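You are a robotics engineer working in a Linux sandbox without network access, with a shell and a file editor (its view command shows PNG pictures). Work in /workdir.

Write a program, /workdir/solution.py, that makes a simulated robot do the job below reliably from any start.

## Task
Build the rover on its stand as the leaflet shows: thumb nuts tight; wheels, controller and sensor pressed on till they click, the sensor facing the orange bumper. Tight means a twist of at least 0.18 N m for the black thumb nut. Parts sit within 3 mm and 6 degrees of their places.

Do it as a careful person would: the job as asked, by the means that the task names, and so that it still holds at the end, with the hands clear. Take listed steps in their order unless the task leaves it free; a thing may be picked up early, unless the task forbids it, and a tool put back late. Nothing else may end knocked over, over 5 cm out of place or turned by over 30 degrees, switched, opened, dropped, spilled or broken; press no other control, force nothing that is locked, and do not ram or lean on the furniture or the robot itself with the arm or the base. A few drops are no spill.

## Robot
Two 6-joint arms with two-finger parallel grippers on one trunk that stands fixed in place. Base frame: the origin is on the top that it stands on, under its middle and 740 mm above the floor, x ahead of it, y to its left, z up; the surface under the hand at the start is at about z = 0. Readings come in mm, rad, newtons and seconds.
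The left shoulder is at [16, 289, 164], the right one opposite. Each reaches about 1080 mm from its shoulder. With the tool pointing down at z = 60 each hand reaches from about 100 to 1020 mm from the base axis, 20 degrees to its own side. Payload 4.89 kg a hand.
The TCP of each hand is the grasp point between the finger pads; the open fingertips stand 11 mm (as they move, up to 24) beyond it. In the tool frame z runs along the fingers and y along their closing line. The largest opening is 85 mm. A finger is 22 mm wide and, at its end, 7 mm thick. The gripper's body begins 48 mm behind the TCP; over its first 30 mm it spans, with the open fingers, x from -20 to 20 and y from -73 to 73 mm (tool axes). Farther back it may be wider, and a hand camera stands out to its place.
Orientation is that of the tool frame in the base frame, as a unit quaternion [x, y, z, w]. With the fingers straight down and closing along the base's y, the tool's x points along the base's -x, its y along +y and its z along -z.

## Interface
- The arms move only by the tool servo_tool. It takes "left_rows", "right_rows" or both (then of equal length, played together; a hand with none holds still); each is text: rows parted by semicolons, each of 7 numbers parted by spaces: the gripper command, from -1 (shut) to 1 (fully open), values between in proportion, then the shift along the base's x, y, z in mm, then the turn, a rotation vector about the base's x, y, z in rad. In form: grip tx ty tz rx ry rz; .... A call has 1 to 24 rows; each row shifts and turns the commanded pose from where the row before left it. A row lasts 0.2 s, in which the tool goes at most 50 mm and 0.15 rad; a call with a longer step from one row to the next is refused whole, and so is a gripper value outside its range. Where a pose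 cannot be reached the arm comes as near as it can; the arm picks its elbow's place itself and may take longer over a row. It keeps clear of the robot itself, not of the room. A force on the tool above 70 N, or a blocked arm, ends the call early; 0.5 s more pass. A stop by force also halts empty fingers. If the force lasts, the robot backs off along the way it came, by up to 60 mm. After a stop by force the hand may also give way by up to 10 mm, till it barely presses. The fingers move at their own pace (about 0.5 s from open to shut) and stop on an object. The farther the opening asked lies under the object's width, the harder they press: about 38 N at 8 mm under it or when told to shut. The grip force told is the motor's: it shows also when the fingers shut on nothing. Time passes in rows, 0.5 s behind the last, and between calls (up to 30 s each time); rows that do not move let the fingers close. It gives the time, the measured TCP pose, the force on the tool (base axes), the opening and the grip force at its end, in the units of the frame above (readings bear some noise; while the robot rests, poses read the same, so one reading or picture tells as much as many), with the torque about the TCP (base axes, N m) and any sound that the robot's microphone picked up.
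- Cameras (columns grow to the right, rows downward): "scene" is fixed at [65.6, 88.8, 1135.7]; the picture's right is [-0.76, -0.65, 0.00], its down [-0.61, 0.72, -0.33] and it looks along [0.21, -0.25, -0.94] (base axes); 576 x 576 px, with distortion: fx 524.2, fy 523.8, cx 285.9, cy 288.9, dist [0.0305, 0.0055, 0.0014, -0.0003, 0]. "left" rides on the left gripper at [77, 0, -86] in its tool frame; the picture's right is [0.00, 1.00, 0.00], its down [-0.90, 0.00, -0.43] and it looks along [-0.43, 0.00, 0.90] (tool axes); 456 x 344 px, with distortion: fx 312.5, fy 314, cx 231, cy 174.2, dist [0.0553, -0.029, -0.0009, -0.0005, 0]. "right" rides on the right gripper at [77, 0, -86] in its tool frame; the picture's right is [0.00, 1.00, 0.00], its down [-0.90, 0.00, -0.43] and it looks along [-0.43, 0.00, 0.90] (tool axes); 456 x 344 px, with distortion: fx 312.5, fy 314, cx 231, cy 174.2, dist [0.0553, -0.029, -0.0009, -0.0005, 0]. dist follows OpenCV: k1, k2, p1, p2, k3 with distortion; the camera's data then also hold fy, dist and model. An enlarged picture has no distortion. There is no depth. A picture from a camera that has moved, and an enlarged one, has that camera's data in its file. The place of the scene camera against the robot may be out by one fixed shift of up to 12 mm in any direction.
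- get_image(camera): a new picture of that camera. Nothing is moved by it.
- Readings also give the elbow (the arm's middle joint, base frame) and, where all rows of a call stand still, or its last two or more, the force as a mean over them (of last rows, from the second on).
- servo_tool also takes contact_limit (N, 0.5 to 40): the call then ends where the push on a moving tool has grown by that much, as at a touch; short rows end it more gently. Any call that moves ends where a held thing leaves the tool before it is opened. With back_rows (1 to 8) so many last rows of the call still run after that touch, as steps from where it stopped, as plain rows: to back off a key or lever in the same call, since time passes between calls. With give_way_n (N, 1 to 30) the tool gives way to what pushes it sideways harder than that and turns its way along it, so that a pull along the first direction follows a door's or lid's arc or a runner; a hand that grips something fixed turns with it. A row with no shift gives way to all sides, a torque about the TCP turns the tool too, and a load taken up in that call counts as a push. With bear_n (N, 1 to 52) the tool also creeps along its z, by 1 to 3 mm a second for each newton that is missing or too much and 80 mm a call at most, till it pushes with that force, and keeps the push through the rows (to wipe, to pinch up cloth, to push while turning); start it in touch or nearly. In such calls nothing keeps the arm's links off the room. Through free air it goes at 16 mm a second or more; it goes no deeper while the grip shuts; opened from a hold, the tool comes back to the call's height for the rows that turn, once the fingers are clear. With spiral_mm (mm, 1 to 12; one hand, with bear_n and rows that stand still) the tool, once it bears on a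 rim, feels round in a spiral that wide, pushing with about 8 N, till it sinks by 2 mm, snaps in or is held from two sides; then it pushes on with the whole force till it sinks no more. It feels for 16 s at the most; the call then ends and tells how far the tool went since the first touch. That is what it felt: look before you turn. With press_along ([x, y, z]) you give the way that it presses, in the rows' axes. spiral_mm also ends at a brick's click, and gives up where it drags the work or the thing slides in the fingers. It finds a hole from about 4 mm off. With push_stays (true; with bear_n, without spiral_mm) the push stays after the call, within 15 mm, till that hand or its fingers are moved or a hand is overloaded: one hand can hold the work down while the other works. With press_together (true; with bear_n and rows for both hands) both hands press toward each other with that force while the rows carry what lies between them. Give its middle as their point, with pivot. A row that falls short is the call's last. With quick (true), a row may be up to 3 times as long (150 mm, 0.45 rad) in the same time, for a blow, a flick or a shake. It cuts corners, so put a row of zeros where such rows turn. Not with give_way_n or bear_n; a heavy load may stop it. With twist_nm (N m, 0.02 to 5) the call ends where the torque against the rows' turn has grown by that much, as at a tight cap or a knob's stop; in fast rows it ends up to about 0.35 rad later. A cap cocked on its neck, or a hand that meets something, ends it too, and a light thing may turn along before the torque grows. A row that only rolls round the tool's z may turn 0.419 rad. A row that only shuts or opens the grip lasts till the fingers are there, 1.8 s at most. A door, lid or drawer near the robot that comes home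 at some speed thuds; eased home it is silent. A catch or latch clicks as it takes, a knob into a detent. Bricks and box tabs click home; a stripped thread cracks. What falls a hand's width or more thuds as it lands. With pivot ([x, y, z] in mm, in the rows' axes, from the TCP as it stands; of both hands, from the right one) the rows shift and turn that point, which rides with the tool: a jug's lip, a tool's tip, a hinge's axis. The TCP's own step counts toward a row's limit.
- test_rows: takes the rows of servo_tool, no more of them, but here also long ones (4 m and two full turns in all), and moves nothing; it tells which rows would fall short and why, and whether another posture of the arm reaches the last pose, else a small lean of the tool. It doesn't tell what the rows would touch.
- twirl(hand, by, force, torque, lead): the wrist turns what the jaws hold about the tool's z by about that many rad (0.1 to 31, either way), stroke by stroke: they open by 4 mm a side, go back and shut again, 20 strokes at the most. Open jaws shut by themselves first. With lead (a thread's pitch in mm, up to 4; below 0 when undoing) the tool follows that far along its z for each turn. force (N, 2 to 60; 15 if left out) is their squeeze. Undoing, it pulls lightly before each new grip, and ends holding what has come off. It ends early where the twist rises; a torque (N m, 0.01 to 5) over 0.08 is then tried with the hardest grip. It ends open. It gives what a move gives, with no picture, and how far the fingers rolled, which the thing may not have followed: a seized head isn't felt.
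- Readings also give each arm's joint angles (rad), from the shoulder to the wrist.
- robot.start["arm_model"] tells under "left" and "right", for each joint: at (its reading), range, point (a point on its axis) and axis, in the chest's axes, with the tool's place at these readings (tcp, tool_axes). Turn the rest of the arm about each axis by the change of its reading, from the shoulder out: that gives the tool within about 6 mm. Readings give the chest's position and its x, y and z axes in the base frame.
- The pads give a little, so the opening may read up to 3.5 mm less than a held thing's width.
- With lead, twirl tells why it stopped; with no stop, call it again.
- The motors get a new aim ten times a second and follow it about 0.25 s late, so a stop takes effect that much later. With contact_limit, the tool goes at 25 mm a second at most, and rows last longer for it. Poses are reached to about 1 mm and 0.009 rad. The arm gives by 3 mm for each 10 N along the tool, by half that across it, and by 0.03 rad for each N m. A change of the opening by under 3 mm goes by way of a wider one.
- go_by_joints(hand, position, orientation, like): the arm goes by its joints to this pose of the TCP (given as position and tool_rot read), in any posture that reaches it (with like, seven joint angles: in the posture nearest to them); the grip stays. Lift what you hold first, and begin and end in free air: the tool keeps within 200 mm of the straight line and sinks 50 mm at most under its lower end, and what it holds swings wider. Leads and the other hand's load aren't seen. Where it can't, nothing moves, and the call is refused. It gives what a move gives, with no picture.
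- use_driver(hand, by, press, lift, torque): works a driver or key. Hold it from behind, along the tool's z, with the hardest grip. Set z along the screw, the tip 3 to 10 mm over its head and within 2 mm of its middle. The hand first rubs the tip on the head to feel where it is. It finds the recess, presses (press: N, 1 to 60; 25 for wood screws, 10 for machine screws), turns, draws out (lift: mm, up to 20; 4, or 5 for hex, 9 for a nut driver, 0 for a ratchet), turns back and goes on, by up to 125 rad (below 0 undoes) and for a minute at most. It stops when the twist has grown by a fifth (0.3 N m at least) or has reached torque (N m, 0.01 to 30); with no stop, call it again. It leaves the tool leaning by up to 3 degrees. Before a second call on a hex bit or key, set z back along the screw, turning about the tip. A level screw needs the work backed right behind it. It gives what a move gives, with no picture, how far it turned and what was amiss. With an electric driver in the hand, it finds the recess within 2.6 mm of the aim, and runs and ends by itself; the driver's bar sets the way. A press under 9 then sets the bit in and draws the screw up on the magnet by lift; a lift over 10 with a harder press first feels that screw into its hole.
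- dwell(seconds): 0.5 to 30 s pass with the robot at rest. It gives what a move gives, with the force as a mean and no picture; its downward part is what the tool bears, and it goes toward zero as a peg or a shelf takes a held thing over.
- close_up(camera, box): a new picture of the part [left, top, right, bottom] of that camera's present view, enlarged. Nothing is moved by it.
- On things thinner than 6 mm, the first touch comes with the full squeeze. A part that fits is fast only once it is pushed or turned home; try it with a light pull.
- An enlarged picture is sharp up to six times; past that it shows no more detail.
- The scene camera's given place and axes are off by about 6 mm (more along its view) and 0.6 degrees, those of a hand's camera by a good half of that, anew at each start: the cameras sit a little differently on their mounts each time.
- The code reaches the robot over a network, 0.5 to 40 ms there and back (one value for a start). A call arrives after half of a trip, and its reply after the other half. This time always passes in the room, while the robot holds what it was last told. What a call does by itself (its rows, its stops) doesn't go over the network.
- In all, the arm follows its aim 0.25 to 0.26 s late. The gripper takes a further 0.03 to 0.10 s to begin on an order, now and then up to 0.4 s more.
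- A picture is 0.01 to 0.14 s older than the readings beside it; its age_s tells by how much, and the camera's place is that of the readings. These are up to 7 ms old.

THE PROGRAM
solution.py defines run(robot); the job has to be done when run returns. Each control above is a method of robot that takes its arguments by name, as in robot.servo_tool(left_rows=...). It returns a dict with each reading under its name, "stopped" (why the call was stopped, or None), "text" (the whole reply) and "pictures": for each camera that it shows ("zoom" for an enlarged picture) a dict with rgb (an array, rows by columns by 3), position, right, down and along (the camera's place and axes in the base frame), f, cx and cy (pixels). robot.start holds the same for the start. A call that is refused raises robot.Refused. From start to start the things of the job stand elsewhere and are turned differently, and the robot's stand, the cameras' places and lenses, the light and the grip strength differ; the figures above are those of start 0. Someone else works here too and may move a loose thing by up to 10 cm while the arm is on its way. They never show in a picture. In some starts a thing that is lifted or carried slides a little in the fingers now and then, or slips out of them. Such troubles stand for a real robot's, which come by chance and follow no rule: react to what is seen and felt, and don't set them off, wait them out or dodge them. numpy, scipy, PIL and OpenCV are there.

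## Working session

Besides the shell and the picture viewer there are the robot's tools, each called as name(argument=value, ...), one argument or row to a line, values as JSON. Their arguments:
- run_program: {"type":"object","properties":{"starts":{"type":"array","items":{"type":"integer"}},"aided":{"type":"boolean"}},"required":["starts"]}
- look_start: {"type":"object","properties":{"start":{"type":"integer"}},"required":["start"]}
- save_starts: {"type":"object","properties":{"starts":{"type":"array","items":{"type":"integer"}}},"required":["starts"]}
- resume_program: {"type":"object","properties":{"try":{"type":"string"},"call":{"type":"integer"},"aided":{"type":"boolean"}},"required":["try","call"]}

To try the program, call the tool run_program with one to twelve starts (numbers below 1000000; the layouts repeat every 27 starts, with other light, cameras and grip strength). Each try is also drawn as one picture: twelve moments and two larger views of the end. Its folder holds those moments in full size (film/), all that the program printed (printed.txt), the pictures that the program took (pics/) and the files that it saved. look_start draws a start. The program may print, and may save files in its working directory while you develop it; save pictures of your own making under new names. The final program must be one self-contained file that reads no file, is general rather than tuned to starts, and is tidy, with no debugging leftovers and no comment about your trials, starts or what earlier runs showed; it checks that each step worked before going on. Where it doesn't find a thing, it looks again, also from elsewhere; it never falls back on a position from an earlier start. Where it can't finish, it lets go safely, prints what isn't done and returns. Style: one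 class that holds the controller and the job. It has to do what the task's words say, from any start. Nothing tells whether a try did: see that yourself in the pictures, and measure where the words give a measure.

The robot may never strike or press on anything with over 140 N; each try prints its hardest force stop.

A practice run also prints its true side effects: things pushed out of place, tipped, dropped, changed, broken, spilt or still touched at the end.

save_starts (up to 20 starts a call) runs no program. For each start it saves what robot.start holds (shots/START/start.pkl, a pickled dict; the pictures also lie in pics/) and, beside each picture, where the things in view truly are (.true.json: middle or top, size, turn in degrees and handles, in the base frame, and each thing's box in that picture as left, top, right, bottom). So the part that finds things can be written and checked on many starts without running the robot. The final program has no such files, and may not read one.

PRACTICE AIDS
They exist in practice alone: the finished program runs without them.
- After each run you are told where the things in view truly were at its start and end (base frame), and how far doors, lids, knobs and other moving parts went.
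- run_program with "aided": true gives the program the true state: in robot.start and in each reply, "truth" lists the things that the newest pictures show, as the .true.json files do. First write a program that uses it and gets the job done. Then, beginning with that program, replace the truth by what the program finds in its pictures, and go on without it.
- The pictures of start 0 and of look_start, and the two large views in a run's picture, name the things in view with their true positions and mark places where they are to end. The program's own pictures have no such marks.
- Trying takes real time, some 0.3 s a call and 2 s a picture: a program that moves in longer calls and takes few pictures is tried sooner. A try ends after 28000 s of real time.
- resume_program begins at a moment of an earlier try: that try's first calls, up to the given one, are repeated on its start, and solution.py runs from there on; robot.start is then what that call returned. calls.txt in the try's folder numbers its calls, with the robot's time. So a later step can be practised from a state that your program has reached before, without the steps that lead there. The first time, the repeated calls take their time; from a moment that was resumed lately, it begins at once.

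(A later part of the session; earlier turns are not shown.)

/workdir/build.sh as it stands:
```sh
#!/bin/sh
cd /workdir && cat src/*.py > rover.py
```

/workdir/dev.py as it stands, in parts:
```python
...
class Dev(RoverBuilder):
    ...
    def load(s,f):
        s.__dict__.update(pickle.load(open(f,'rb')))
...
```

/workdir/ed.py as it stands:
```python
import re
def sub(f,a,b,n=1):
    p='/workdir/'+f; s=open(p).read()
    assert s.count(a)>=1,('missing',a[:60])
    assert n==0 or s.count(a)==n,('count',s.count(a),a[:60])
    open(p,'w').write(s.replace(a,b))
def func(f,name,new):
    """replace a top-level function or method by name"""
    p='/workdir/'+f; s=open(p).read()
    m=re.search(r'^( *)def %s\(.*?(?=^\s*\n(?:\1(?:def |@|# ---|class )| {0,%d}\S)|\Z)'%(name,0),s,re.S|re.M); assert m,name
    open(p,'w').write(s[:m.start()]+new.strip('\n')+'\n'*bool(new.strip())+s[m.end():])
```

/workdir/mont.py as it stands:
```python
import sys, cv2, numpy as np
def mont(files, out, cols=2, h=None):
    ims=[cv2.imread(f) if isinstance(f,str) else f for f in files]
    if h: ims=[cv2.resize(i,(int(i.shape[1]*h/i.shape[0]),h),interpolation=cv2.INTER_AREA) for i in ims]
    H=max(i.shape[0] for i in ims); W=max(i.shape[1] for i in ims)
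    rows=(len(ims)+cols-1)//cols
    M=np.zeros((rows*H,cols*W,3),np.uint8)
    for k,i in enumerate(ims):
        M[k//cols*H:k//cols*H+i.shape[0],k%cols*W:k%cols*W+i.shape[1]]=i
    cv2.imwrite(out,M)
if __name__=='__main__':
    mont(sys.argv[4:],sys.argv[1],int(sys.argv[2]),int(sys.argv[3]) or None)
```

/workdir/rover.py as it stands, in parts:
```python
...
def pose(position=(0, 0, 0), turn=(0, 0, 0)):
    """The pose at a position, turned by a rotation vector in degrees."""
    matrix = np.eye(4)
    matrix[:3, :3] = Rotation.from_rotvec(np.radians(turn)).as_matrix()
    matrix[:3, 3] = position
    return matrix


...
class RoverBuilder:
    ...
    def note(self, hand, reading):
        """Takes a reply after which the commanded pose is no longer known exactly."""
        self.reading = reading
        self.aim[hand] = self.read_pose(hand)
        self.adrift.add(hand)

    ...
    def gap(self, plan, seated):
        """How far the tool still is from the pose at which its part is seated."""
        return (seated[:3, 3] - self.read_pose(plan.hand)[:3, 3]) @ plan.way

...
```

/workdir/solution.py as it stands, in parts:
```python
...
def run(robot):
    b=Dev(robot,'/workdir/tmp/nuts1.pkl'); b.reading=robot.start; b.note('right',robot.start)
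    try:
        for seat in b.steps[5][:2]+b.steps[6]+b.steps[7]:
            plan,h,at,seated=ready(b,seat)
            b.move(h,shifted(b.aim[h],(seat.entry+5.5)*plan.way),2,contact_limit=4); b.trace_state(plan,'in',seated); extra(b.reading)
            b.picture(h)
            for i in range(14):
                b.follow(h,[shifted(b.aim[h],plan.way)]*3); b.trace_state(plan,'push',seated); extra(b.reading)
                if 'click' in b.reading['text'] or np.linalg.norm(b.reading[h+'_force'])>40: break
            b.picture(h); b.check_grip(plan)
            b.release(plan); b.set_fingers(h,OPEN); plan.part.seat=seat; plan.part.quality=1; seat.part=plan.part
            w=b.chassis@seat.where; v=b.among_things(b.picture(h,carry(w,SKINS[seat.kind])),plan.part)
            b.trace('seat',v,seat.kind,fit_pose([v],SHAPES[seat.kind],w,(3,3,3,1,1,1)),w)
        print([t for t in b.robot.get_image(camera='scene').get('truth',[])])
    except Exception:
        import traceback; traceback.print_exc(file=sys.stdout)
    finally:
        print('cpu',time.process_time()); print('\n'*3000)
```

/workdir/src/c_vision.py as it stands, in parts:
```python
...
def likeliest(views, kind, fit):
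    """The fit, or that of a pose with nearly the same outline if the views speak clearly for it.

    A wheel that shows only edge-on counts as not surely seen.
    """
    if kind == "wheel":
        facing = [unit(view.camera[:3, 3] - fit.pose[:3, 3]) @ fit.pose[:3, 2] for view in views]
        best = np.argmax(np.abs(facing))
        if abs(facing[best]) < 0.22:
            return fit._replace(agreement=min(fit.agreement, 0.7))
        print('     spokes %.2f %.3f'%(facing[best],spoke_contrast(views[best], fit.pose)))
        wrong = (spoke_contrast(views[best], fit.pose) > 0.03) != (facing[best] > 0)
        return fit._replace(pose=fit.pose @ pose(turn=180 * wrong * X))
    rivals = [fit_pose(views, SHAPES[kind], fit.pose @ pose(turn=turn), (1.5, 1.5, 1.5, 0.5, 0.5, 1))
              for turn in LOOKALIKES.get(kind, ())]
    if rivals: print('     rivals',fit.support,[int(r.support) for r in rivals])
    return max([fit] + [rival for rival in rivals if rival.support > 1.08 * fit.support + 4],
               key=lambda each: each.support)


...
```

```bash
cd /workdir; grep -v '^$' runs/019_start1/printed.txt | grep -v "^     \[\]\|chassis o" | cut -c1-200 | head -130
```

```text
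[985] PLAN wheel right cost 2.1 from [ 297. -388.   34.] lean 15 0 roll 89 54 tcp [ 7.2 -1.9  3.5] w 56 70 64
[992]   sight o41 a0.99 s1.00 [ 0.32 -0.14 -0.07] [ 0.01 -0.   -0.35]
[1004]   grip o42 a0.98 s0.82 [-0.28  0.21 -0.14] [-0.    0.05  0.01]
     spokes 0.68 0.408
[1013]    in gap -2.2 [-65.2 -76.8  19.1] F [-1.5, -2.6, 1.0] T [0.0, -0.03, -0.05] o 55.1 29.5
[1015]    push gap -3.5 [-66.1 -75.5  18.7] F [0.3, -1.3, -1.3] T [0.0, -0.05, -0.06] o 55.1 28.8
[1016]    push gap -4.0 [-66.2 -75.   18.8] F [-1.0, -3.2, 1.2] T [0.02, 0.0, -0.06] o 55.1 28.3
[1017]    push gap -4.5 [-65.6 -74.5  18.8] F [-0.8, -2.9, 0.5] T [-0.02, -0.05, -0.09] o 55.1 28.8
[1018]    push gap -5.5 [-65.1 -73.5  18.9] F [-0.6, -3.3, 0.9] T [0.03, -0.03, -0.09] o 55.1 29.2
[1019]    push gap -7.0 [-65.2 -72.   18.7] F [-0.5, -2.4, 0.5] T [0.05, -0.02, -0.07] o 55.1 28.7
[1020]    push gap -7.9 [-65.7 -71.1  18.9] F [-0.3, -2.0, 0.7] T [0.02, 0.01, -0.07] o 55.1 28.5
[1021]    push gap -8.6 [-66.1 -70.4  18.8] F [-2.3, -2.0, 0.5] T [0.03, -0.07, -0.08] o 55.1 28.5
[1022]    push gap -10.1 [-66.  -68.9  19. ] F [-0.8, -2.6, 0.1] T [0.04, -0.08, -0.09] o 55.1 28.6
[1024]    push gap -10.7 [-66.2 -68.3  19.3] F [-1.3, -3.7, 1.8] T [0.03, -0.07, -0.09] o 55.1 28.3
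[1025]    push gap -12.8 [-65.6 -66.2  19.8] F [0.0, -2.8, 1.7] T [-0.01, -0.04, -0.11] o 55.1 29.1
[1026]    push gap -12.8 [-65.6 -66.2  19.8] F [-1.1, -2.1, 1.8] T [0.01, -0.03, -0.12] o 55.1 28.5
[1027]    push gap -13.5 [-65.8 -65.5  20.1] F [-0.6, -4.0, 0.5] T [0.02, -0.07, -0.09] o 55.1 28.8
[1028]    push gap -15.0 [-65.7 -64.   19.4] F [-0.9, -2.5, 1.2] T [0.01, -0.04, -0.07] o 55.1 28.7
[1029]    push gap -16.2 [-64.3 -62.8  19.3] F [0.6, 0.6, 0.5] T [0.02, -0.03, -0.01] o 55.1 28.7
[1029]   grip o44 a0.98 s0.82 [ 0.04  0.   -0.1 ] [-0.    0.03  0.03]
[1033]   seat o45 a0.21 s1.00 [ 1.73  0.88 -2.55] [2.22 0.01 0.19]
[1033] PLAN wheel right cost 2.0 from [ 267. -441.   34.] lean 15 0 roll -77 37 tcp [ 7.2 -1.9  3.5] w 56 70 64
[1042]   sight o46 a0.99 s1.00 [ 1.29  0.73 -0.08] [-0.06  0.03 -0.1 ]
[1063]   grip o47 a0.57 s0.95 [-0.14  0.11 -0.03] [ 0.    0.25 -0.03]
     spokes -0.65 0.058
   #87 stop: stopped in row 2 (right hand): the force on the tool changed by as much as was asked; the commanded pose now l
[1072]    in gap 13.9 [-65.6  92.5  21.4] F [-1.6, 9.1, 5.8] T [0.08, 0.04, 0.12] o 55.7 28.8
     ["stopped in row 2 (right hand): the force on the tool changed by as much as was asked; the commanded pose now lies on the row's line, as far along as the tool got"]
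[1073]    push gap 13.6 [-65.6  92.2  21.9] F [-0.4, 9.4, 6.4] T [0.07, -0.03, 0.16] o 55.7 28.8
[1074]    push gap 13.0 [-65.7  91.6  22.8] F [-3.1, 12.8, 7.5] T [0.07, 0.04, 0.21] o 55.7 28.4
[1075]    push gap 12.6 [-65.5  91.2  23.6] F [-3.9, 15.7, 9.8] T [0.13, -0.03, 0.28] o 55.7 28.7
[1076]    push gap 12.6 [-65.4  91.2  23.6] F [-4.0, 15.3, 8.5] T [0.09, 0.03, 0.27] o 55.7 28.9
[1077]    push gap 11.6 [-65.6  90.2  24.5] F [-4.7, 16.5, 9.4] T [0.1, -0.01, 0.33] o 55.7 28.8
[1078]    push gap 11.2 [-65.5  89.8  24.9] F [-4.3, 17.2, 10.6] T [0.09, -0.01, 0.39] o 55.7 29.0
[1080]    push gap 10.4 [-65.6  89.   26.1] F [-4.4, 18.9, 12.1] T [0.08, -0.11, 0.42] o 55.7 29.3
[1081]    push gap 10.1 [-65.6  88.7  26. ] F [-1.4, 20.0, 13.1] T [0.05, -0.01, 0.42] o 55.7 28.7
[1082]    push gap 9.0 [-65.7  87.6  27. ] F [-3.5, 20.4, 14.9] T [0.07, -0.12, 0.51] o 55.7 28.5
[1083]    push gap 8.0 [-65.5  86.6  28. ] F [-0.9, 20.7, 16.0] T [0.09, -0.21, 0.53] o 55.7 28.3
[1084]    push gap 7.4 [-65.5  86.   28.4] F [-1.8, 21.1, 18.6] T [0.06, -0.19, 0.52] o 55.7 29.2
[1085]    push gap 7.2 [-65.5  85.8  28.4] F [-2.2, 21.6, 19.4] T [0.06, -0.17, 0.48] o 55.7 29.1
[1086]    push gap 6.0 [-65.5  84.6  28.9] F [-2.8, 21.0, 20.4] T [0.03, -0.23, 0.51] o 55.2 29.3
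[1087]    push gap -2.9 [-65.9  75.7  19.5] F [0.0, -0.6, -0.9] T [0.0, 0.0, -0.02] o 55.2 28.7
[1087]   grip o49 a0.45 s0.96 [ 0.06 -0.04  0.06] [-0.01 -0.47  0.18]
[1091]   seat o50 a0.00 s0.00 [0. 0. 0.] [0. 0. 0.]
[1091] PLAN controller right cost 1.0 from [448.  54.   8.] lean 0 0 roll -20 53 tcp [-0.   0.  20.3] w 40 54 48
[1095]   sight o51 a0.76 s1.00 [ 0.22  0.02 -0.  ] [-0.01 -0.01  0.01]
[1110]   grip o52 a0.99 s0.91 [-0.12  0.26  0.08] [-0.01  0.1   0.2 ]
   #143 stop: stopped in row 5 (right hand): the force on the tool changed by as much as was asked; the commanded pose now l
[1119]    in gap 4.2 [36.2 -2.7 60.1] F [1.5, -0.5, 4.8] T [-0.13, -0.09, 0.01] o 40.1 28.9
     ["stopped in row 5 (right hand): the force on the tool changed by as much as was asked; the commanded pose now lies on the row's line, as far along as the tool got"]
[1120]    push gap 3.9 [35.9 -3.  59.8] F [0.4, -1.2, 4.6] T [-0.16, -0.1, -0.02] o 40.1 28.5
[1122]    push gap 3.9 [35.9 -2.5 59.8] F [-0.2, -1.3, 7.0] T [-0.2, -0.09, 0.0] o 40.1 28.4
[1123]    push gap 3.8 [35.8 -2.6 59.7] F [0.0, -1.0, 8.5] T [-0.13, -0.09, 0.0] o 40.1 28.2
[1124]    push gap 3.7 [35.9 -2.6 59.6] F [0.2, -0.9, 11.8] T [-0.11, -0.07, -0.02] o 40.1 29.0
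[1125]    push gap 3.4 [36.1 -2.3 59.3] F [0.4, -1.6, 14.3] T [-0.14, -0.04, -0.02] o 40.1 29.1
[1126]    push gap 3.3 [36.3 -2.1 59.2] F [-1.2, -1.5, 17.5] T [-0.12, -0.04, -0.05] o 40.1 28.8
[1127]    push gap 3.2 [36.4 -1.9 59.1] F [-1.3, -1.3, 17.2] T [-0.08, -0.01, -0.02] o 40.1 28.9
[1129]    push gap 3.2 [36.4 -1.6 59.1] F [-3.6, -1.9, 22.9] T [-0.16, -0.06, -0.11] o 40.1 28.8
[1130]    push gap 3.1 [36.4 -1.6 59. ] F [-0.6, -2.0, 23.8] T [-0.08, -0.04, 0.0] o 40.1 28.8
[1131]    push gap 3.1 [36.5 -1.6 59. ] F [-3.0, -0.2, 27.0] T [-0.08, -0.06, -0.01] o 40.1 29.0
[1132]    push gap 3.1 [36.4 -1.6 59. ] F [-1.6, -0.7, 25.9] T [-0.04, -0.09, -0.01] o 40.1 28.6
[1133]    push gap 3.1 [36.4 -1.6 59. ] F [-1.8, -2.1, 29.8] T [-0.06, -0.05, -0.03] o 40.1 28.8
[1134]    push gap 3.0 [36.4 -1.5 58.9] F [-2.5, -2.8, 32.3] T [-0.08, -0.05, -0.05] o 40.1 29.6
[1135]    push gap 2.8 [36.6 -1.1 58.7] F [-2.5, -0.8, 33.1] T [-0.07, -0.1, -0.02] o 40.1 29.1
[1135]   grip o54 a0.99 s0.75 [  0.47  -0.03 -10.51] [ 0.06 -0.74  0.16]
[1140]   seat o55 a0.27 s1.00 [ 0.85 -3.74  4.03] [ 0.48  0.88 -2.06]
[1140] PLAN sensor right cost 2.9 from [335.  75.  14.] lean 0 0 roll -72 -42 tcp [-0.   0.  23.2] w 46 52 54
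[1145]   sight o56 a0.15 s1.00 [ 0.31  3.02 -0.01] [-0.   -0.01  3.32]
[1147] SEARCH sensor [334.72  74.66  13.96]
     rivals 83 [23, -5, -17]
[1148]   found sensor [346.7  88.   14. ] 0.67
Traceback (most recent call last):
  File "solution.py", line 18, in run
    plan,h,at,seated=ready(b,seat)
                     ~~~~~^^^^^^^^
  File "solution.py", line 5, in ready
    plan=b.plan_mounting(seat); assert b.pick(plan); h=plan.hand
                                       ~~~~~~^^^^^^
AssertionError
cpu 7.715686711
```

```bash
cd /workdir/runs/019_start1 && ls pics | grep png | head -60 | tr '\n' ' '; sed -n 586,640p calls.txt | grep -n "close_up" | tr '\n' ' '; python3 /workdir/mont.py /workdir/tmp/m.jpg 3 344 o042.jpg o043.jpg $(ls pics/*_zoom.png | sed -n '/\/6[0-9][0-9]/p' | sed -n 9,13p) o044.jpg o045.jpg
```

```text
637_scene.png 642_zoom.png 645_zoom.png 648_zoom.png 652_zoom.png 653_zoom.png 654_zoom.png 657_zoom.png 660_zoom.png 663_zoom.png 666_zoom.png 668_zoom.png 683_zoom.png 684_zoom.png 688_zoom.png 695_zoom.png 698_zoom.png 701_zoom.png 704_zoom.png 710_zoom.png 711_zoom.png 712_zoom.png 715_zoom.png 718_zoom.png 721_zoom.png 724_zoom.png 726_zoom.png 741_zoom.png 742_zoom.png 746_zoom.png 752_zoom.png 755_zoom.png 758_zoom.png 761_zoom.png 764_zoom.png 768_zoom.png 769_zoom.png 772_zoom.png 775_zoom.png 778_zoom.png 781_zoom.png 783_zoom.png 798_zoom.png 799_zoom.png 803_zoom.png 808_zoom.png 812_zoom.png 813_zoom.png 6:591 991.7 s close_up 9:594 995.7 s close_up 12:597 997.5 s close_up 16:601 1003.7 s close_up 17:602 1003.7 s close_up 18:603 1004.0 s close_up 21:606 1006.0 s close_up 24:609 1007.7 s close_up 27:612 1009.5 s close_up 30:615 1011.3 s close_up 32:617 1013.4 s close_up 47:632 1029.3 s close_up 48:633 1029.3 s close_up 52:637 1032.7 s close_up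 
```

View /workdir/tmp/m.jpg

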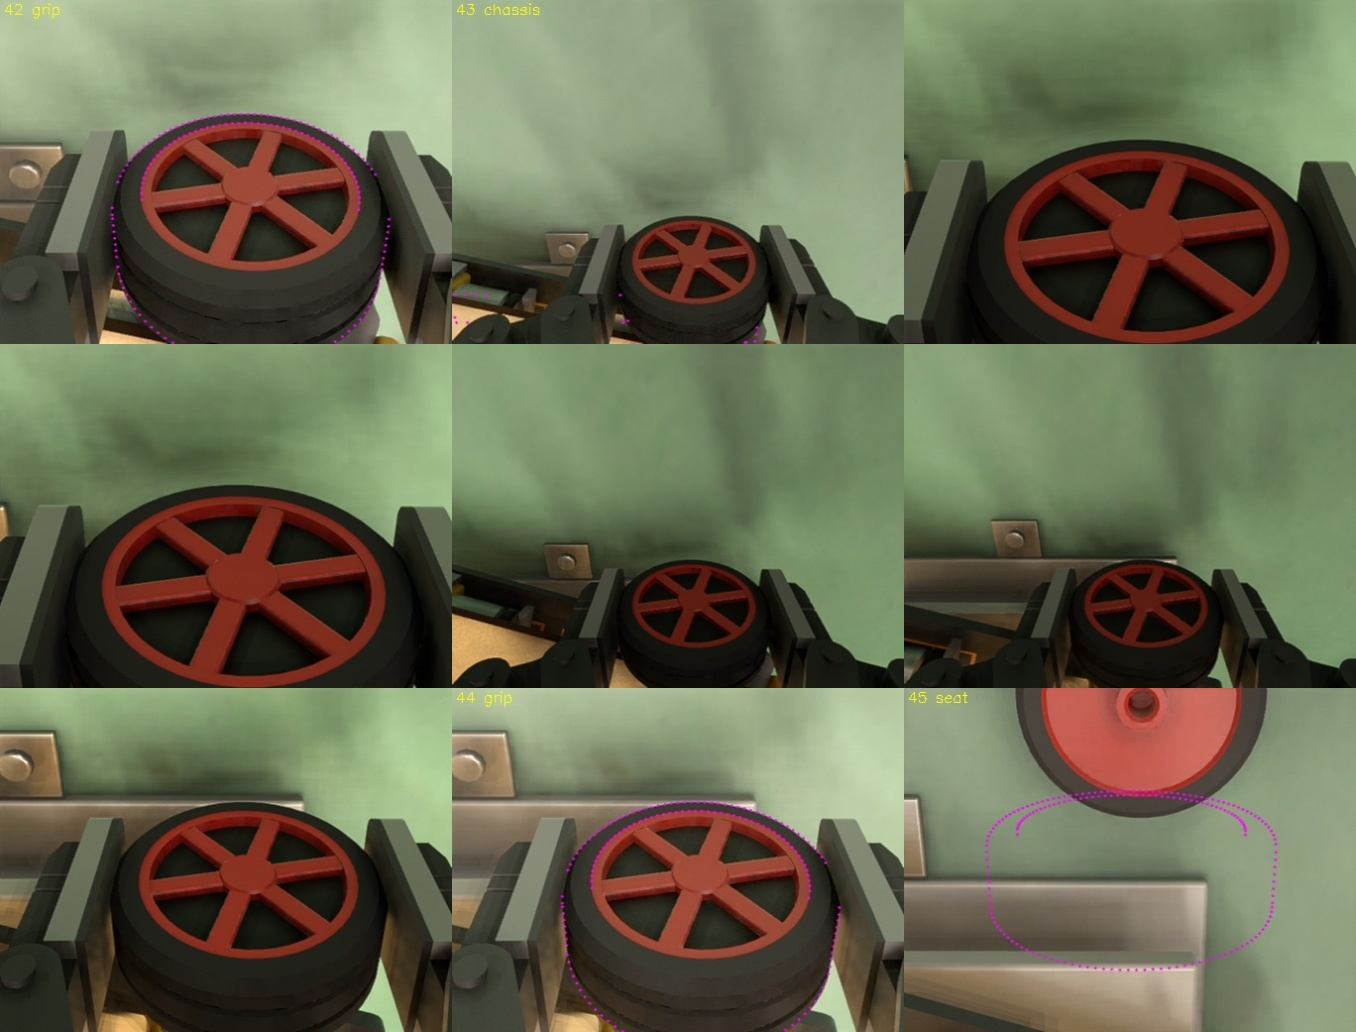

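```bash
cd /workdir/runs/019_start1 && ls film; sed -n 586,603p calls.txt | tr '\n' ';'; python3 - <<'E'
from PIL import Image
import glob
fs=sorted(glob.glob('film/*'))
print(Image.open(fs[0]).size)
E
python3 /workdir/mont.py /workdir/tmp/m.jpg 2 576 pics/637_scene.png $(ls film/* | head -3)
```

```text
00_429s.png
01_512s.png
02_587s.png
03_618s.png
04_700s.png
05_775s.png
06_865s.png
07_943s.png
08_985s.png
09_1039s.png
10_1095s.png
11_1149s.png
586 985.3 s get_image;587 986.6 s test_rows;588 986.7 s test_rows;589 990.7 s servo_tool;590 991.7 s dwell;591 991.7 s close_up;592 993.1 s servo_tool;593 995.7 s servo_tool;594 995.7 s close_up;595 996.5 s servo_tool;596 997.5 s dwell;597 997.5 s close_up;598 998.4 s servo_tool;599 1002.6 s servo_tool;600 1003.6 s dwell;601 1003.7 s close_up;602 1003.7 s close_up;603 1004.0 s close_up;(640, 400)
```

View /workdir/tmp/m.jpg

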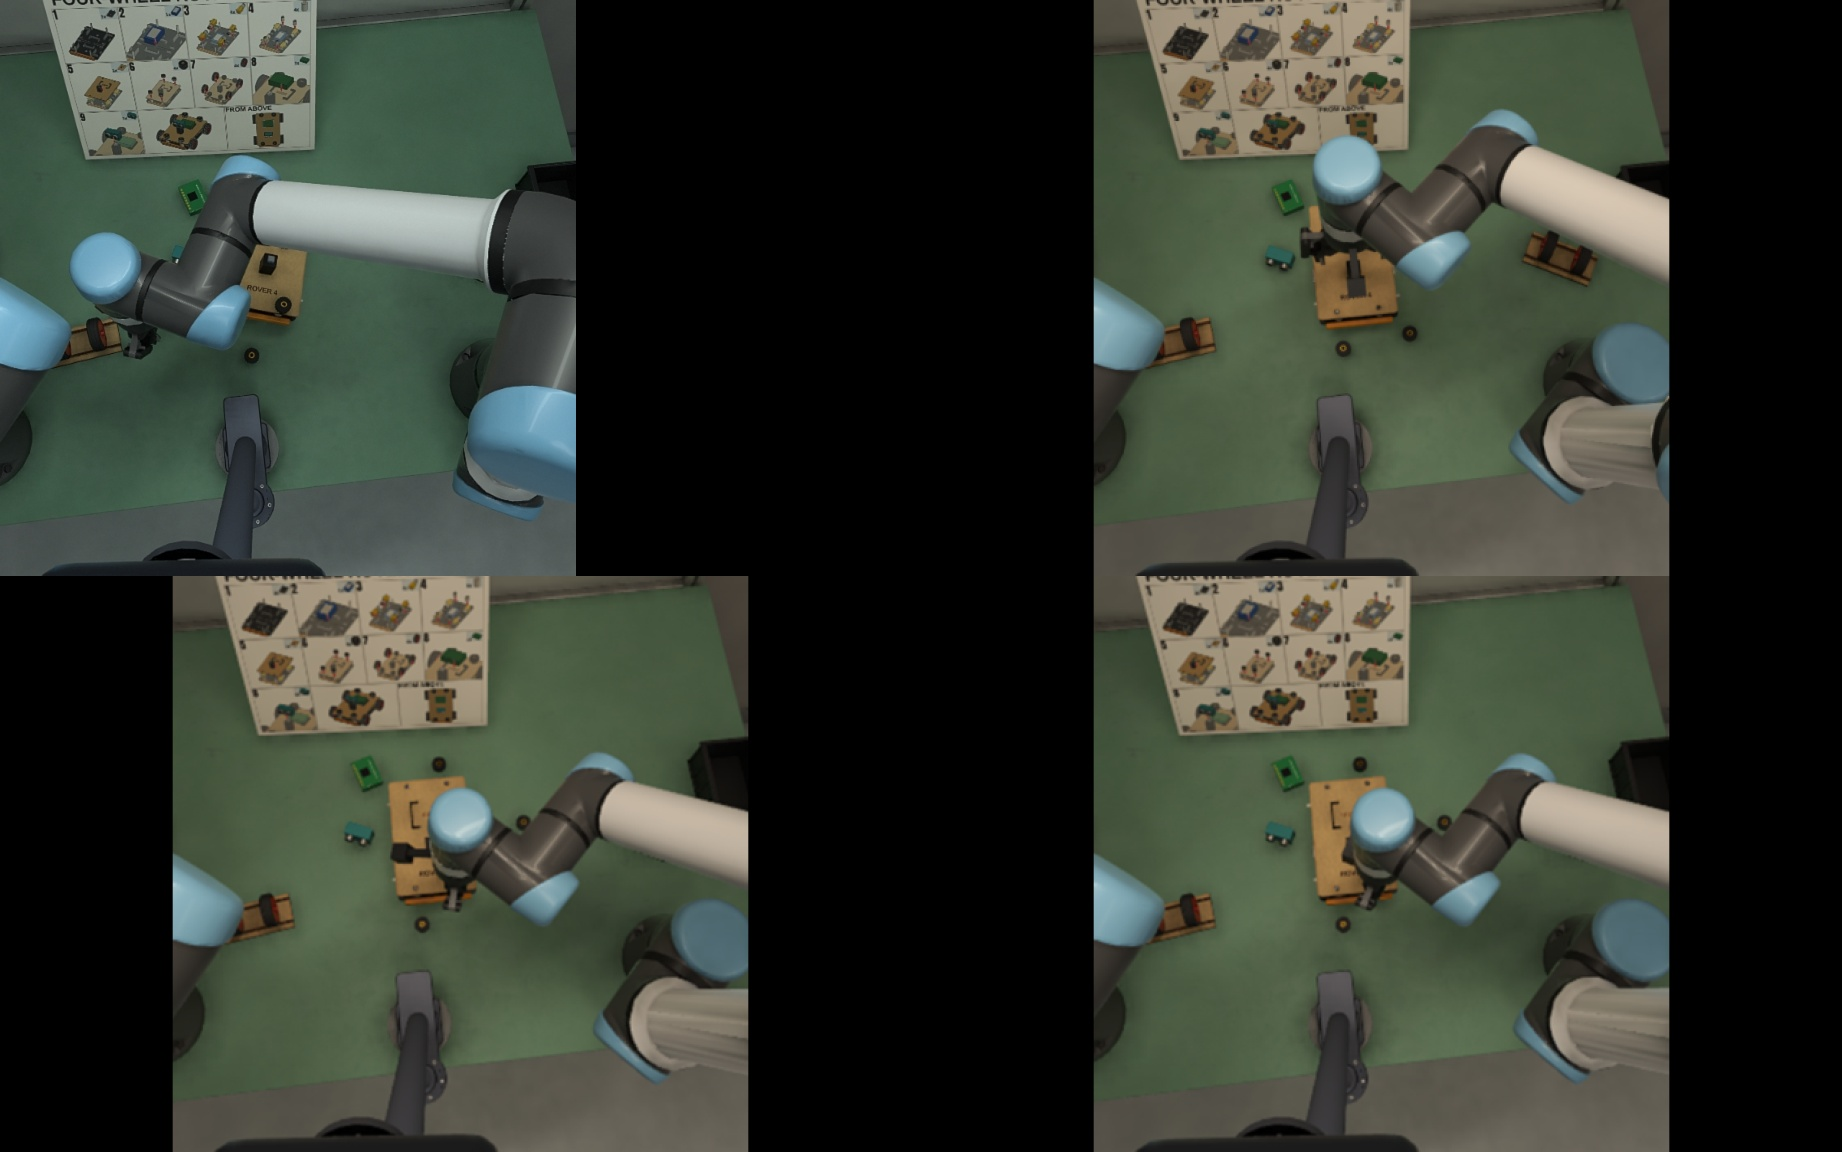

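```bash
cd /workdir && python3 - <<'E'
from dv import *
from ed import *
d=pickle.load(open('runs/016_start1/step3.pkl','rb'))
for p in d['parts']:
    if p.kind=='wheel' and p.pose[1,3]>0: p.pose=p.pose@pose(turn=180*X)
pickle.dump(d,open('tmp/deck1.pkl','wb'))
sub('src/c_vision.py','> 0.03) != (facing','> 0.2 * abs(facing[best])) != (facing')
sub('solution.py',"nuts1.pkl'); b.reading=robot.start; b.note('right',robot.start)","deck1.pkl'); b.reading=robot.start")
sub('solution.py',"b.steps[5][:2]+b.steps[6]+b.steps[7]","b.steps[6]+b.steps[7]+b.steps[5][:2]")
sub('solution.py',">40: break",">40 or b.gap(plan,seated)<-6: break")
E
./build.sh
```

```text
(no output)
```

resume_program(
  try="runs/016_start1",
  call=435,
  aided=true,
)

```text
start 1: the program ran to its end; ended at 630 s after 217 calls; force stops 0; side effects: none; picture: runs/020_start1/film.png
truly, at the start (base frame, mm): yellow gear motor middle [173.0, 81.0, 11.0], turned -3.0 degrees; yellow gear motor middle [211.0, 140.0, 11.0], turned 164.0 degrees; yellow gear motor middle [262.0, -163.0, 11.0], turned 9.0 degrees; yellow gear motor middle [245.0, -278.0, 11.0], turned -147.0 degrees; blue battery pack middle [330.0, 139.0, 10.0], turned 89.0 degrees; wooden deck middle [508.0, -318.0, 26.0], turned -123.0 degrees; white spacer middle [394.0, 168.0, 12.0], turned -91.0 degrees; white spacer middle [179.0, -248.0, 12.0], turned -116.0 degrees; white spacer middle [97.0, 227.0, 12.0], turned -120.0 degrees; white spacer middle [312.0, 305.0, 12.0], turned -150.0 degrees; rover wheel middle [210.0, 227.0, 34.0], turned 8.0 degrees; rover wheel middle [202.0, 286.0, 34.0], turned -172.0 degrees; rover wheel middle [299.0, -387.0, 34.0], turned -29.0 degrees; rover wheel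 middle [270.0, -440.0, 34.0], turned 151.0 degrees; black thumb nut middle [324.0, -213.0, 9.0], turned -93.0 degrees; black thumb nut middle [162.0, -19.0, 9.0], turned 10.0 degrees
truly, at the end (base frame, mm): wooden deck middle [301.0, -66.0, 100.0], turned -90.0 degrees; white spacer middle [211.0, -24.0, 70.0], turned -120.0 degrees; rover wheel middle [210.0, 227.0, 34.0], turned 8.0 degrees; rover wheel middle [202.0, 286.0, 34.0], turned -172.0 degrees; rover wheel middle [234.0, -130.0, 48.0], turned -3.0 degrees; rover wheel middle [234.0, 14.0, 77.0], turned 2.0 degrees; black thumb nut middle [324.0, -213.0, 9.0], turned -93.0 degrees; black thumb nut middle [162.0, -19.0, 9.0], turned 10.0 degrees; black thumb nut middle [176.0, -133.0, 9.0], turned 122.0 degrees; black thumb nut middle [452.0, -77.0, 9.0], turned -28.0 degrees; green controller middle [337.0, -63.0, 87.0], turned 90.0 degrees; distance sensor middle [269.0, -72.0, 131.0], turned -90.0 degrees; rover base middle [296.0, -58.0, 66.0], turned -90.0 degrees; wheel rest middle [206.0, 258.0, 6.0], turned -82.0 degrees; small stock bin middle [350.0, 480.0, 35.0], turned -90.0 degrees; leaflet middle [632.0, 30.0, 133.0], turned -93.0 degrees
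```

```bash
cd /workdir; grep -v '^$' runs/020_start1/printed.txt | grep -v "^     \[\]\|chassis o\|stopped in row" | cut -c1-150 | head -130
```

```text
[429] PLAN controller right cost 1.0 from [448.  54.   8.] lean 0 0 roll -20 53 tcp [-0.   0.  20.3] w 40 54 48
[432]   sight o41 a0.96 s1.00 [ 0.07 -0.19 -0.  ] [ 0.   -0.01 -0.05]
[447]   grip o42 a0.98 s0.92 [-0.33  0.27  0.12] [ 0.02  0.34 -0.09]
   #35 ['heard: snap']
[456]    in gap -0.3 [36.9 -0.6 55.5] F [0.4, 0.0, 0.6] T [-0.04, -0.04, -0.01] o 40.1 29.0
[457]    push gap -0.3 [36.9 -0.6 55.5] F [-0.9, -0.1, 2.3] T [-0.01, 0.01, 0.0] o 40.1 28.5
[459]    push gap -0.4 [36.8 -1.4 55.4] F [-1.6, -0.3, 2.8] T [-0.01, 0.07, -0.01] o 40.1 28.9
[460]    push gap -0.4 [36.8 -1.3 55.4] F [-1.5, -1.0, 5.0] T [-0.08, 0.04, -0.02] o 40.1 28.6
[461]    push gap -0.4 [36.9 -1.2 55.4] F [-2.2, -1.1, 7.6] T [-0.07, 0.07, -0.02] o 40.1 28.2
[462]    push gap -0.5 [37.1 -1.  55.3] F [-2.9, -1.5, 14.0] T [-0.1, 0.11, 0.01] o 40.1 28.9
[463]    push gap -0.5 [37.1 -0.9 55.3] F [-3.9, -1.4, 15.7] T [-0.12, 0.12, 0.0] o 40.1 28.5
[464]    push gap -0.2 [37.  -0.5 55.6] F [-0.3, -3.5, 18.6] T [-0.09, 0.14, 0.04] o 40.1 28.9
[465]    push gap -0.2 [37.1 -0.5 55.6] F [-3.5, -1.5, 20.4] T [-0.13, 0.18, 0.03] o 40.1 28.9
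[466]    push gap -0.3 [37.1 -0.5 55.5] F [-1.9, -0.8, 22.8] T [-0.1, 0.16, 0.05] o 40.1 28.5
[468]    push gap -0.4 [37.1 -0.3 55.4] F [-4.8, -3.9, 26.1] T [-0.12, 0.2, 0.06] o 40.1 28.2
[469]    push gap -0.4 [37.2 -0.2 55.4] F [-4.8, -4.1, 26.8] T [-0.06, 0.17, 0.06] o 40.1 28.8
[470]    push gap -1.0 [37.3 -0.4 54.8] F [-5.5, -2.2, 28.2] T [-0.03, 0.12, 0.03] o 40.1 28.8
[471]    push gap -2.1 [37.3 -0.2 53.7] F [-3.4, -1.6, 27.8] T [-0.05, 0.12, 0.01] o 40.1 29.2
[472]    push gap -3.2 [37.1 -0.3 52.6] F [-4.6, -2.3, 27.6] T [-0.03, 0.12, 0.0] o 40.1 28.3
[472]   grip o44 a0.87 s0.91 [-0.51 -0.02 -3.14] [-0.01  2.86 -0.02]
[477]   seat o45 a1.00 s1.00 [ 0.6   1.3  -1.19] [-0.13 -0.17  0.08]
[477] PLAN sensor right cost 2.9 from [335.  75.  14.] lean 0 0 roll -72 -42 tcp [-0.   0.  23.2] w 46 52 54
[482]   sight o46 a0.92 s1.00 [-0.18  1.01 -0.05] [-0.02 -0.03 -0.02]
[494]   grip o47 a0.95 s0.76 [0.22 0.09 0.07] [ 0.01 -0.24 -0.2 ]
   #88 ['heard: snap']
[504]    in gap 0.1 [-26.9  -1.  105.2] F [-1.1, 0.3, 0.5] T [-0.02, 0.02, 0.02] o 45.9 29.4
[505]    push gap 0.1 [-27.1  -1.6 105.2] F [-0.5, -0.1, 3.5] T [0.03, -0.01, 0.0] o 45.9 28.8
[506]    push gap 0.1 [-27.1  -1.5 105.2] F [-1.3, -1.0, 5.8] T [-0.03, 0.03, 0.01] o 45.9 28.8
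[507]    push gap -0.0 [-27.   -1.4 105.1] F [-1.0, -0.3, 8.0] T [-0.05, 0.05, 0.04] o 45.9 28.7
[509]    push gap -0.0 [-27.   -1.4 105.1] F [-2.2, -1.5, 10.1] T [-0.05, 0.08, 0.03] o 45.9 29.1
[510]    push gap -0.0 [-27.   -1.3 105.1] F [-2.9, -1.9, 13.3] T [-0.08, 0.05, -0.02] o 45.9 28.5
[511]    push gap -0.0 [-27.   -1.4 105.1] F [-2.4, 0.1, 16.0] T [-0.06, 0.09, -0.01] o 45.9 28.8
[512]    push gap -0.0 [-27.   -1.5 105.1] F [-3.4, -0.1, 19.1] T [-0.09, 0.09, 0.02] o 45.9 29.1
[513]    push gap -0.1 [-27.   -1.5 105. ] F [-3.2, 0.8, 21.9] T [-0.11, 0.11, 0.04] o 45.9 28.5
[514]    push gap -0.1 [-27.   -1.1 105. ] F [-4.3, -2.7, 23.7] T [-0.11, 0.14, 0.01] o 45.9 28.5
[515]    push gap -0.3 [-26.9  -1.  104.8] F [-4.1, -4.8, 25.9] T [-0.13, 0.14, 0.02] o 45.9 28.7
[516]    push gap -1.1 [-26.7  -1.1 104. ] F [-5.1, -1.3, 27.2] T [-0.06, 0.08, 0.04] o 45.9 28.9
[518]    push gap -1.8 [-26.5  -0.7 103.3] F [-5.1, -3.9, 27.4] T [-0.11, 0.07, -0.01] o 45.9 28.8
[519]    push gap -2.8 [-26.2  -0.7 102.3] F [-3.9, -4.1, 27.0] T [-0.14, 0.08, 0.01] o 45.9 29.0
[520]    push gap -3.6 [-26.1  -0.5 101.5] F [-4.5, -1.6, 26.4] T [-0.1, 0.07, 0.02] o 45.9 28.8
[520]   grip o49 a0.92 s0.85 [ 0.32 -0.02 -3.21] [ 0.08  0.25 -0.05]
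[524]   seat o50 a0.99 s1.00 [-0.53  0.   -0.35] [ 0.04 -0.45  0.09]
[524] PLAN wheel right cost 2.1 from [ 297. -388.   34.] lean 15 0 roll 89 53 tcp [ 7.2 -1.9  3.5] w 56 70 64
[530]   sight o51 a1.00 s1.00 [ 0.2  -0.2  -0.07] [-0.   -0.   -0.35]
[545]   grip o52 a0.94 s0.86 [0.4  0.18 0.14] [-0.    0.08  0.01]
     spokes 0.68 0.409
[554]    in gap 7.6 [-65.2 -86.4  19. ] F [0.0, 0.7, 0.4] T [-0.01, 0.0, 0.0] o 55.6 29.3
[555]    push gap 6.5 [-65.1 -85.3  19.8] F [-0.4, -1.3, 0.4] T [0.01, 0.0, 0.03] o 55.6 29.0
[556]    push gap 6.5 [-65.1 -85.3  19.8] F [-0.5, -0.3, -0.2] T [0.0, -0.01, -0.04] o 55.6 28.3
[558]    push gap 5.6 [-65.4 -84.4  19.1] F [-0.6, -0.1, -0.1] T [0.0, 0.0, 0.0] o 55.6 28.7
[559]    push gap 4.2 [-65.2 -83.   19.3] F [0.0, -0.4, 1.7] T [0.01, -0.01, -0.03] o 55.6 28.9
[560]    push gap 2.5 [-65.2 -81.3  19.6] F [0.1, 0.4, 0.0] T [-0.02, 0.0, 0.01] o 55.6 28.6
[561]    push gap 1.8 [-65.  -80.6  19.7] F [-0.4, -1.2, 0.8] T [-0.01, 0.0, 0.02] o 55.6 28.9
   #153 ['heard: snap']
[562]    push gap 0.6 [-65.  -79.4  19.6] F [-1.0, -0.4, 0.9] T [0.02, 0.0, -0.01] o 55.6 28.5
     ['heard: snap']
[563]    push gap 0.6 [-65.  -79.4  19.7] F [0.3, -3.5, 1.2] T [0.02, 0.0, 0.02] o 55.6 28.9
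[564]    push gap 0.5 [-65.3 -79.3  19.7] F [2.1, -7.7, 1.3] T [-0.02, 0.01, -0.05] o 55.6 28.7
[566]    push gap 0.5 [-65.4 -79.3  19.7] F [2.2, -7.5, 1.4] T [-0.02, -0.02, -0.09] o 55.6 29.5
[567]    push gap 0.4 [-65.4 -79.2  19.6] F [0.5, -14.2, 2.6] T [-0.05, -0.05, -0.05] o 55.6 28.8
[568]    push gap 0.3 [-65.4 -79.1  19.6] F [-1.7, -18.0, 6.6] T [-0.14, -0.06, -0.03] o 55.6 28.7
[569]    push gap 0.2 [-65.5 -79.   19.5] F [0.8, -18.7, 6.4] T [-0.11, -0.07, -0.09] o 55.6 28.8
[570]    push gap -1.0 [-65.4 -77.8  19.2] F [1.9, -21.0, 5.3] T [-0.18, -0.09, -0.07] o 55.6 29.1
[570]   grip o54 a0.97 s0.87 [0.8  0.01 0.07] [-0.   -0.15  0.03]
[574]   seat o55 a0.95 s1.00 [-0.24  0.08 -0.96] [ 2.8  -0.01 -0.34]
[574] PLAN wheel right cost 2.0 from [ 267. -441.   34.] lean 15 0 roll -77 37 tcp [ 7.2 -1.9  3.5] w 56 70 64
[583]   sight o56 a1.00 s1.00 [ 0.86  1.01 -0.07] [-0.05  0.02  0.47]
[601]   grip o57 a0.64 s0.96 [0.12 0.11 0.12] [ 0.   -0.04  0.07]
     spokes -0.65 0.012
   #195 ['heard: snap']
[610]    in gap -2.3 [-65.7  76.2  18.6] F [2.2, 0.4, 0.1] T [0.01, -0.04, 0.03] o 55.3 28.4
[611]    push gap -2.2 [-65.7  76.3  18.7] F [1.4, 0.0, 0.1] T [0.07, -0.01, 0.12] o 55.3 28.7
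[612]    push gap -2.5 [-65.7  76.   18.8] F [1.4, 2.7, -0.7] T [0.08, -0.05, 0.11] o 55.3 28.8
[613]    push gap -2.6 [-65.8  75.9  18.9] F [2.2, 5.3, -0.5] T [0.13, 0.01, 0.19] o 55.3 28.0
[614]    push gap -2.8 [-65.7  75.7  19.1] F [-2.0, 9.6, -1.1] T [0.23, 0.03, 0.21] o 55.3 28.8
[615]    push gap -3.0 [-65.7  75.5  19.6] F [2.0, 12.3, -1.4] T [0.3, 0.04, 0.23] o 55.3 29.3
[616]    push gap -3.1 [-65.7  75.4  19.7] F [1.2, 14.7, -1.1] T [0.3, 0.03, 0.27] o 55.3 28.2
[618]    push gap -3.2 [-65.7  75.3  19.8] F [-1.0, 19.1, -2.3] T [0.31, 0.02, 0.22] o 55.3 28.5
[619]    push gap -3.2 [-65.6  75.3  20. ] F [-1.2, 22.3, -1.8] T [0.27, 0.06, 0.18] o 55.3 29.4
[620]    push gap -3.2 [-65.6  75.3  20.4] F [-1.5, 26.3, -2.1] T [0.34, 0.07, 0.16] o 55.3 28.2
[621]    push gap -3.2 [-65.6  75.3  20.7] F [-1.5, 26.4, -1.7] T [0.38, 0.07, 0.15] o 55.3 28.5
[622]    push gap -3.4 [-65.6  75.1  20.9] F [-1.2, 29.2, -1.2] T [0.39, 0.01, 0.12] o 55.3 29.1
[623]    push gap -3.6 [-65.7  74.9  21.4] F [-1.5, 32.0, -1.0] T [0.4, 0.06, 0.07] o 55.3 28.4
[624]    push gap -4.4 [-65.5  74.1  21.3] F [-1.3, 32.7, 0.3] T [0.43, 0.02, 0.23] o 55.3 29.1
[626]    push gap -4.6 [-65.5  73.9  21.6] F [-1.0, 40.7, -0.5] T [0.54, 0.05, 0.19] o 55.3 28.8
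[626]   grip o59 a0.32 s0.92 [-0.88  0.03 -0.05] [ 0.    0.28 -0.07]
[630]   seat o60 a0.55 s0.34 [ 0.64 -4.31  6.24] [ 2.1  -0.02 -0.13]
[{'name': 'yellow gear motor', 'centre': [255.0, -113.0, 52.0], 'size': [63.0, 22.0, 30.0], 'yaw': 0.0, 'tilt': 104, 'foot_top_z': [38.0, 66.0]}, {'na
cpu 6.500777364
```

```bash
cd /workdir/runs/020_start1 && python3 /workdir/mont.py /workdir/tmp/m.jpg 3 344 o057.jpg o058.jpg o053.jpg o045.jpg o050.jpg o055.jpg
```

```text
(no output)
```

View /workdir/tmp/m.jpg

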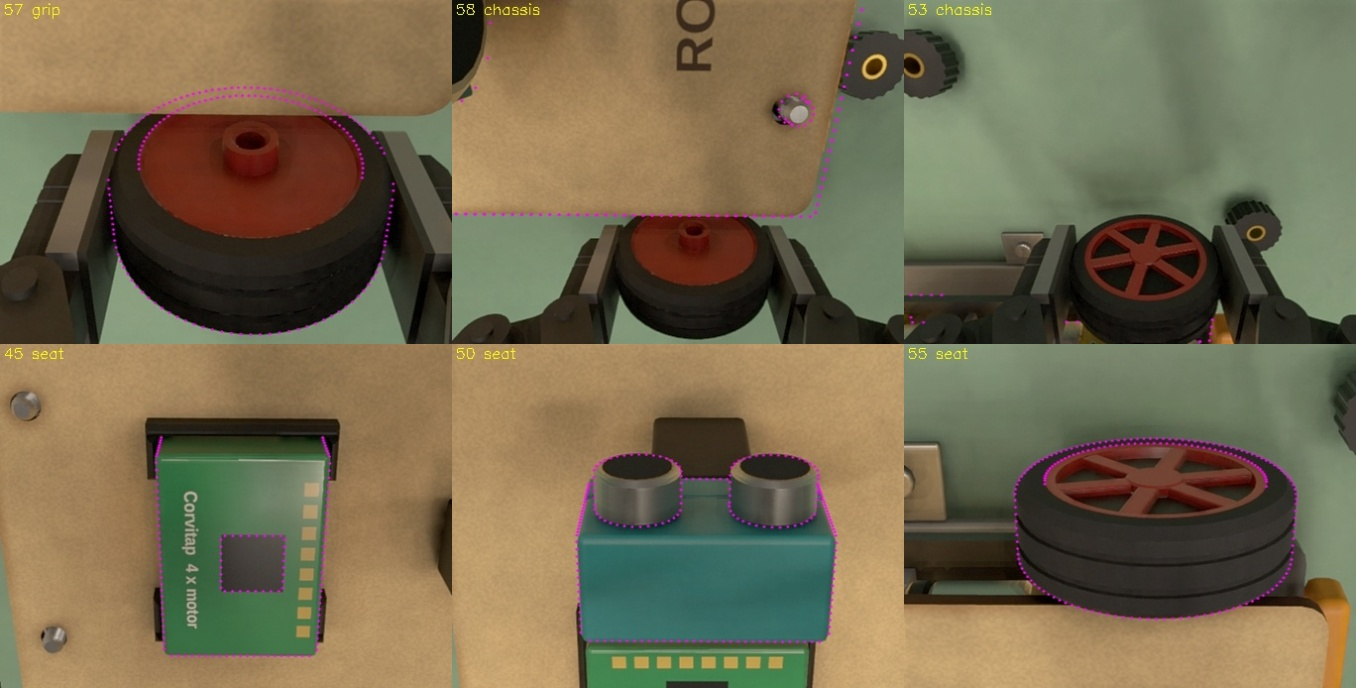

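```bash
cd /workdir && ls runs/ pics tmp | head -80; ls runs/001*/pics runs/002*/pics runs/003*/pics 2>/dev/null | grep png | head -60 | tr '\n' ' '
```

```text
pics:

runs/:
002_start1
003_start1
004_start1
005_start1
006_start1
007_start1
008_start1
009_start1
010_start0
010_start10
010_start11
010_start2
010_start3
010_start6
010_start7
010_start8
011_start6
012_start1
012_start11
013_start1
014_start1
015_start1
016_start0
016_start1
016_start3
016_start5
017_start1
018_start1
019_start1
020_start1

tmp:
a.png
b.png
cal1.npy
cals.pkl
col.pkl
deck1.pkl
m.jpg
nuts1.pkl
sv0.png
sv3.png
sv6.png
sv8.png
000_left.png 000_right.png 000_scene.png 000_left.png 000_right.png 000_scene.png 001_zoom.png 002_zoom.png 003_zoom.png 004_zoom.png 005_zoom.png 006_zoom.png 007_zoom.png 008_zoom.png 009_zoom.png 010_zoom.png 
```

```bash
cd /workdir && for d in runs/002* runs/003* runs/004*; do echo $d $(ls $d/pics | grep png | wc -l); done; python3 mont.py tmp/m.jpg 6 170 runs/002_start1/pics/*zoom.png runs/003_start1/pics/*zoom.png 2>&1 | tail -1; ls runs/002_start1/pics/*zoom.png runs/003_start1/pics/*zoom.png | wc -l
```

```text
runs/002_start1 3
runs/003_start1 13
runs/004_start1 9
AttributeError: 'NoneType' object has no attribute 'shape'
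10ls: cannot access 'runs/002_start1/pics/*zoom.png': No such file or directory
```

View /workdir/tmp/m.jpg

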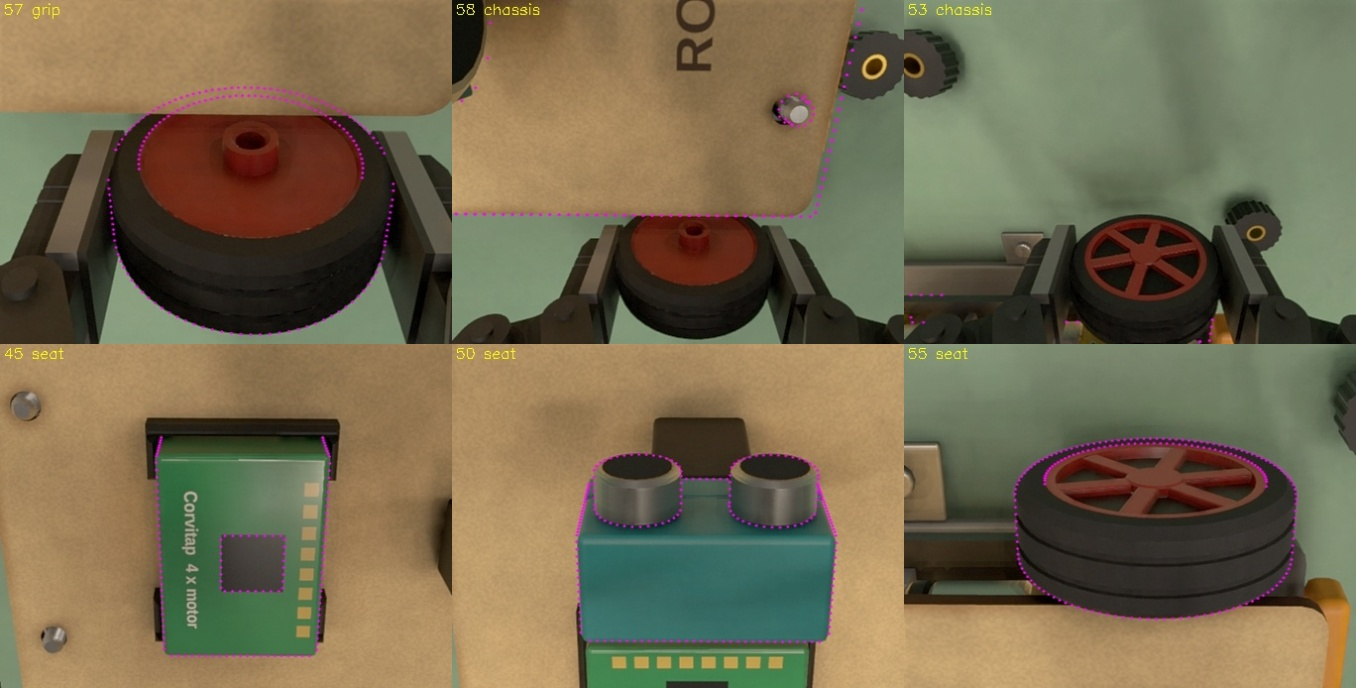

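```bash
cd /workdir && python3 mont.py tmp/m.jpg 4 330 runs/003_start1/pics/*zoom.png
```

```text
(no output)
```

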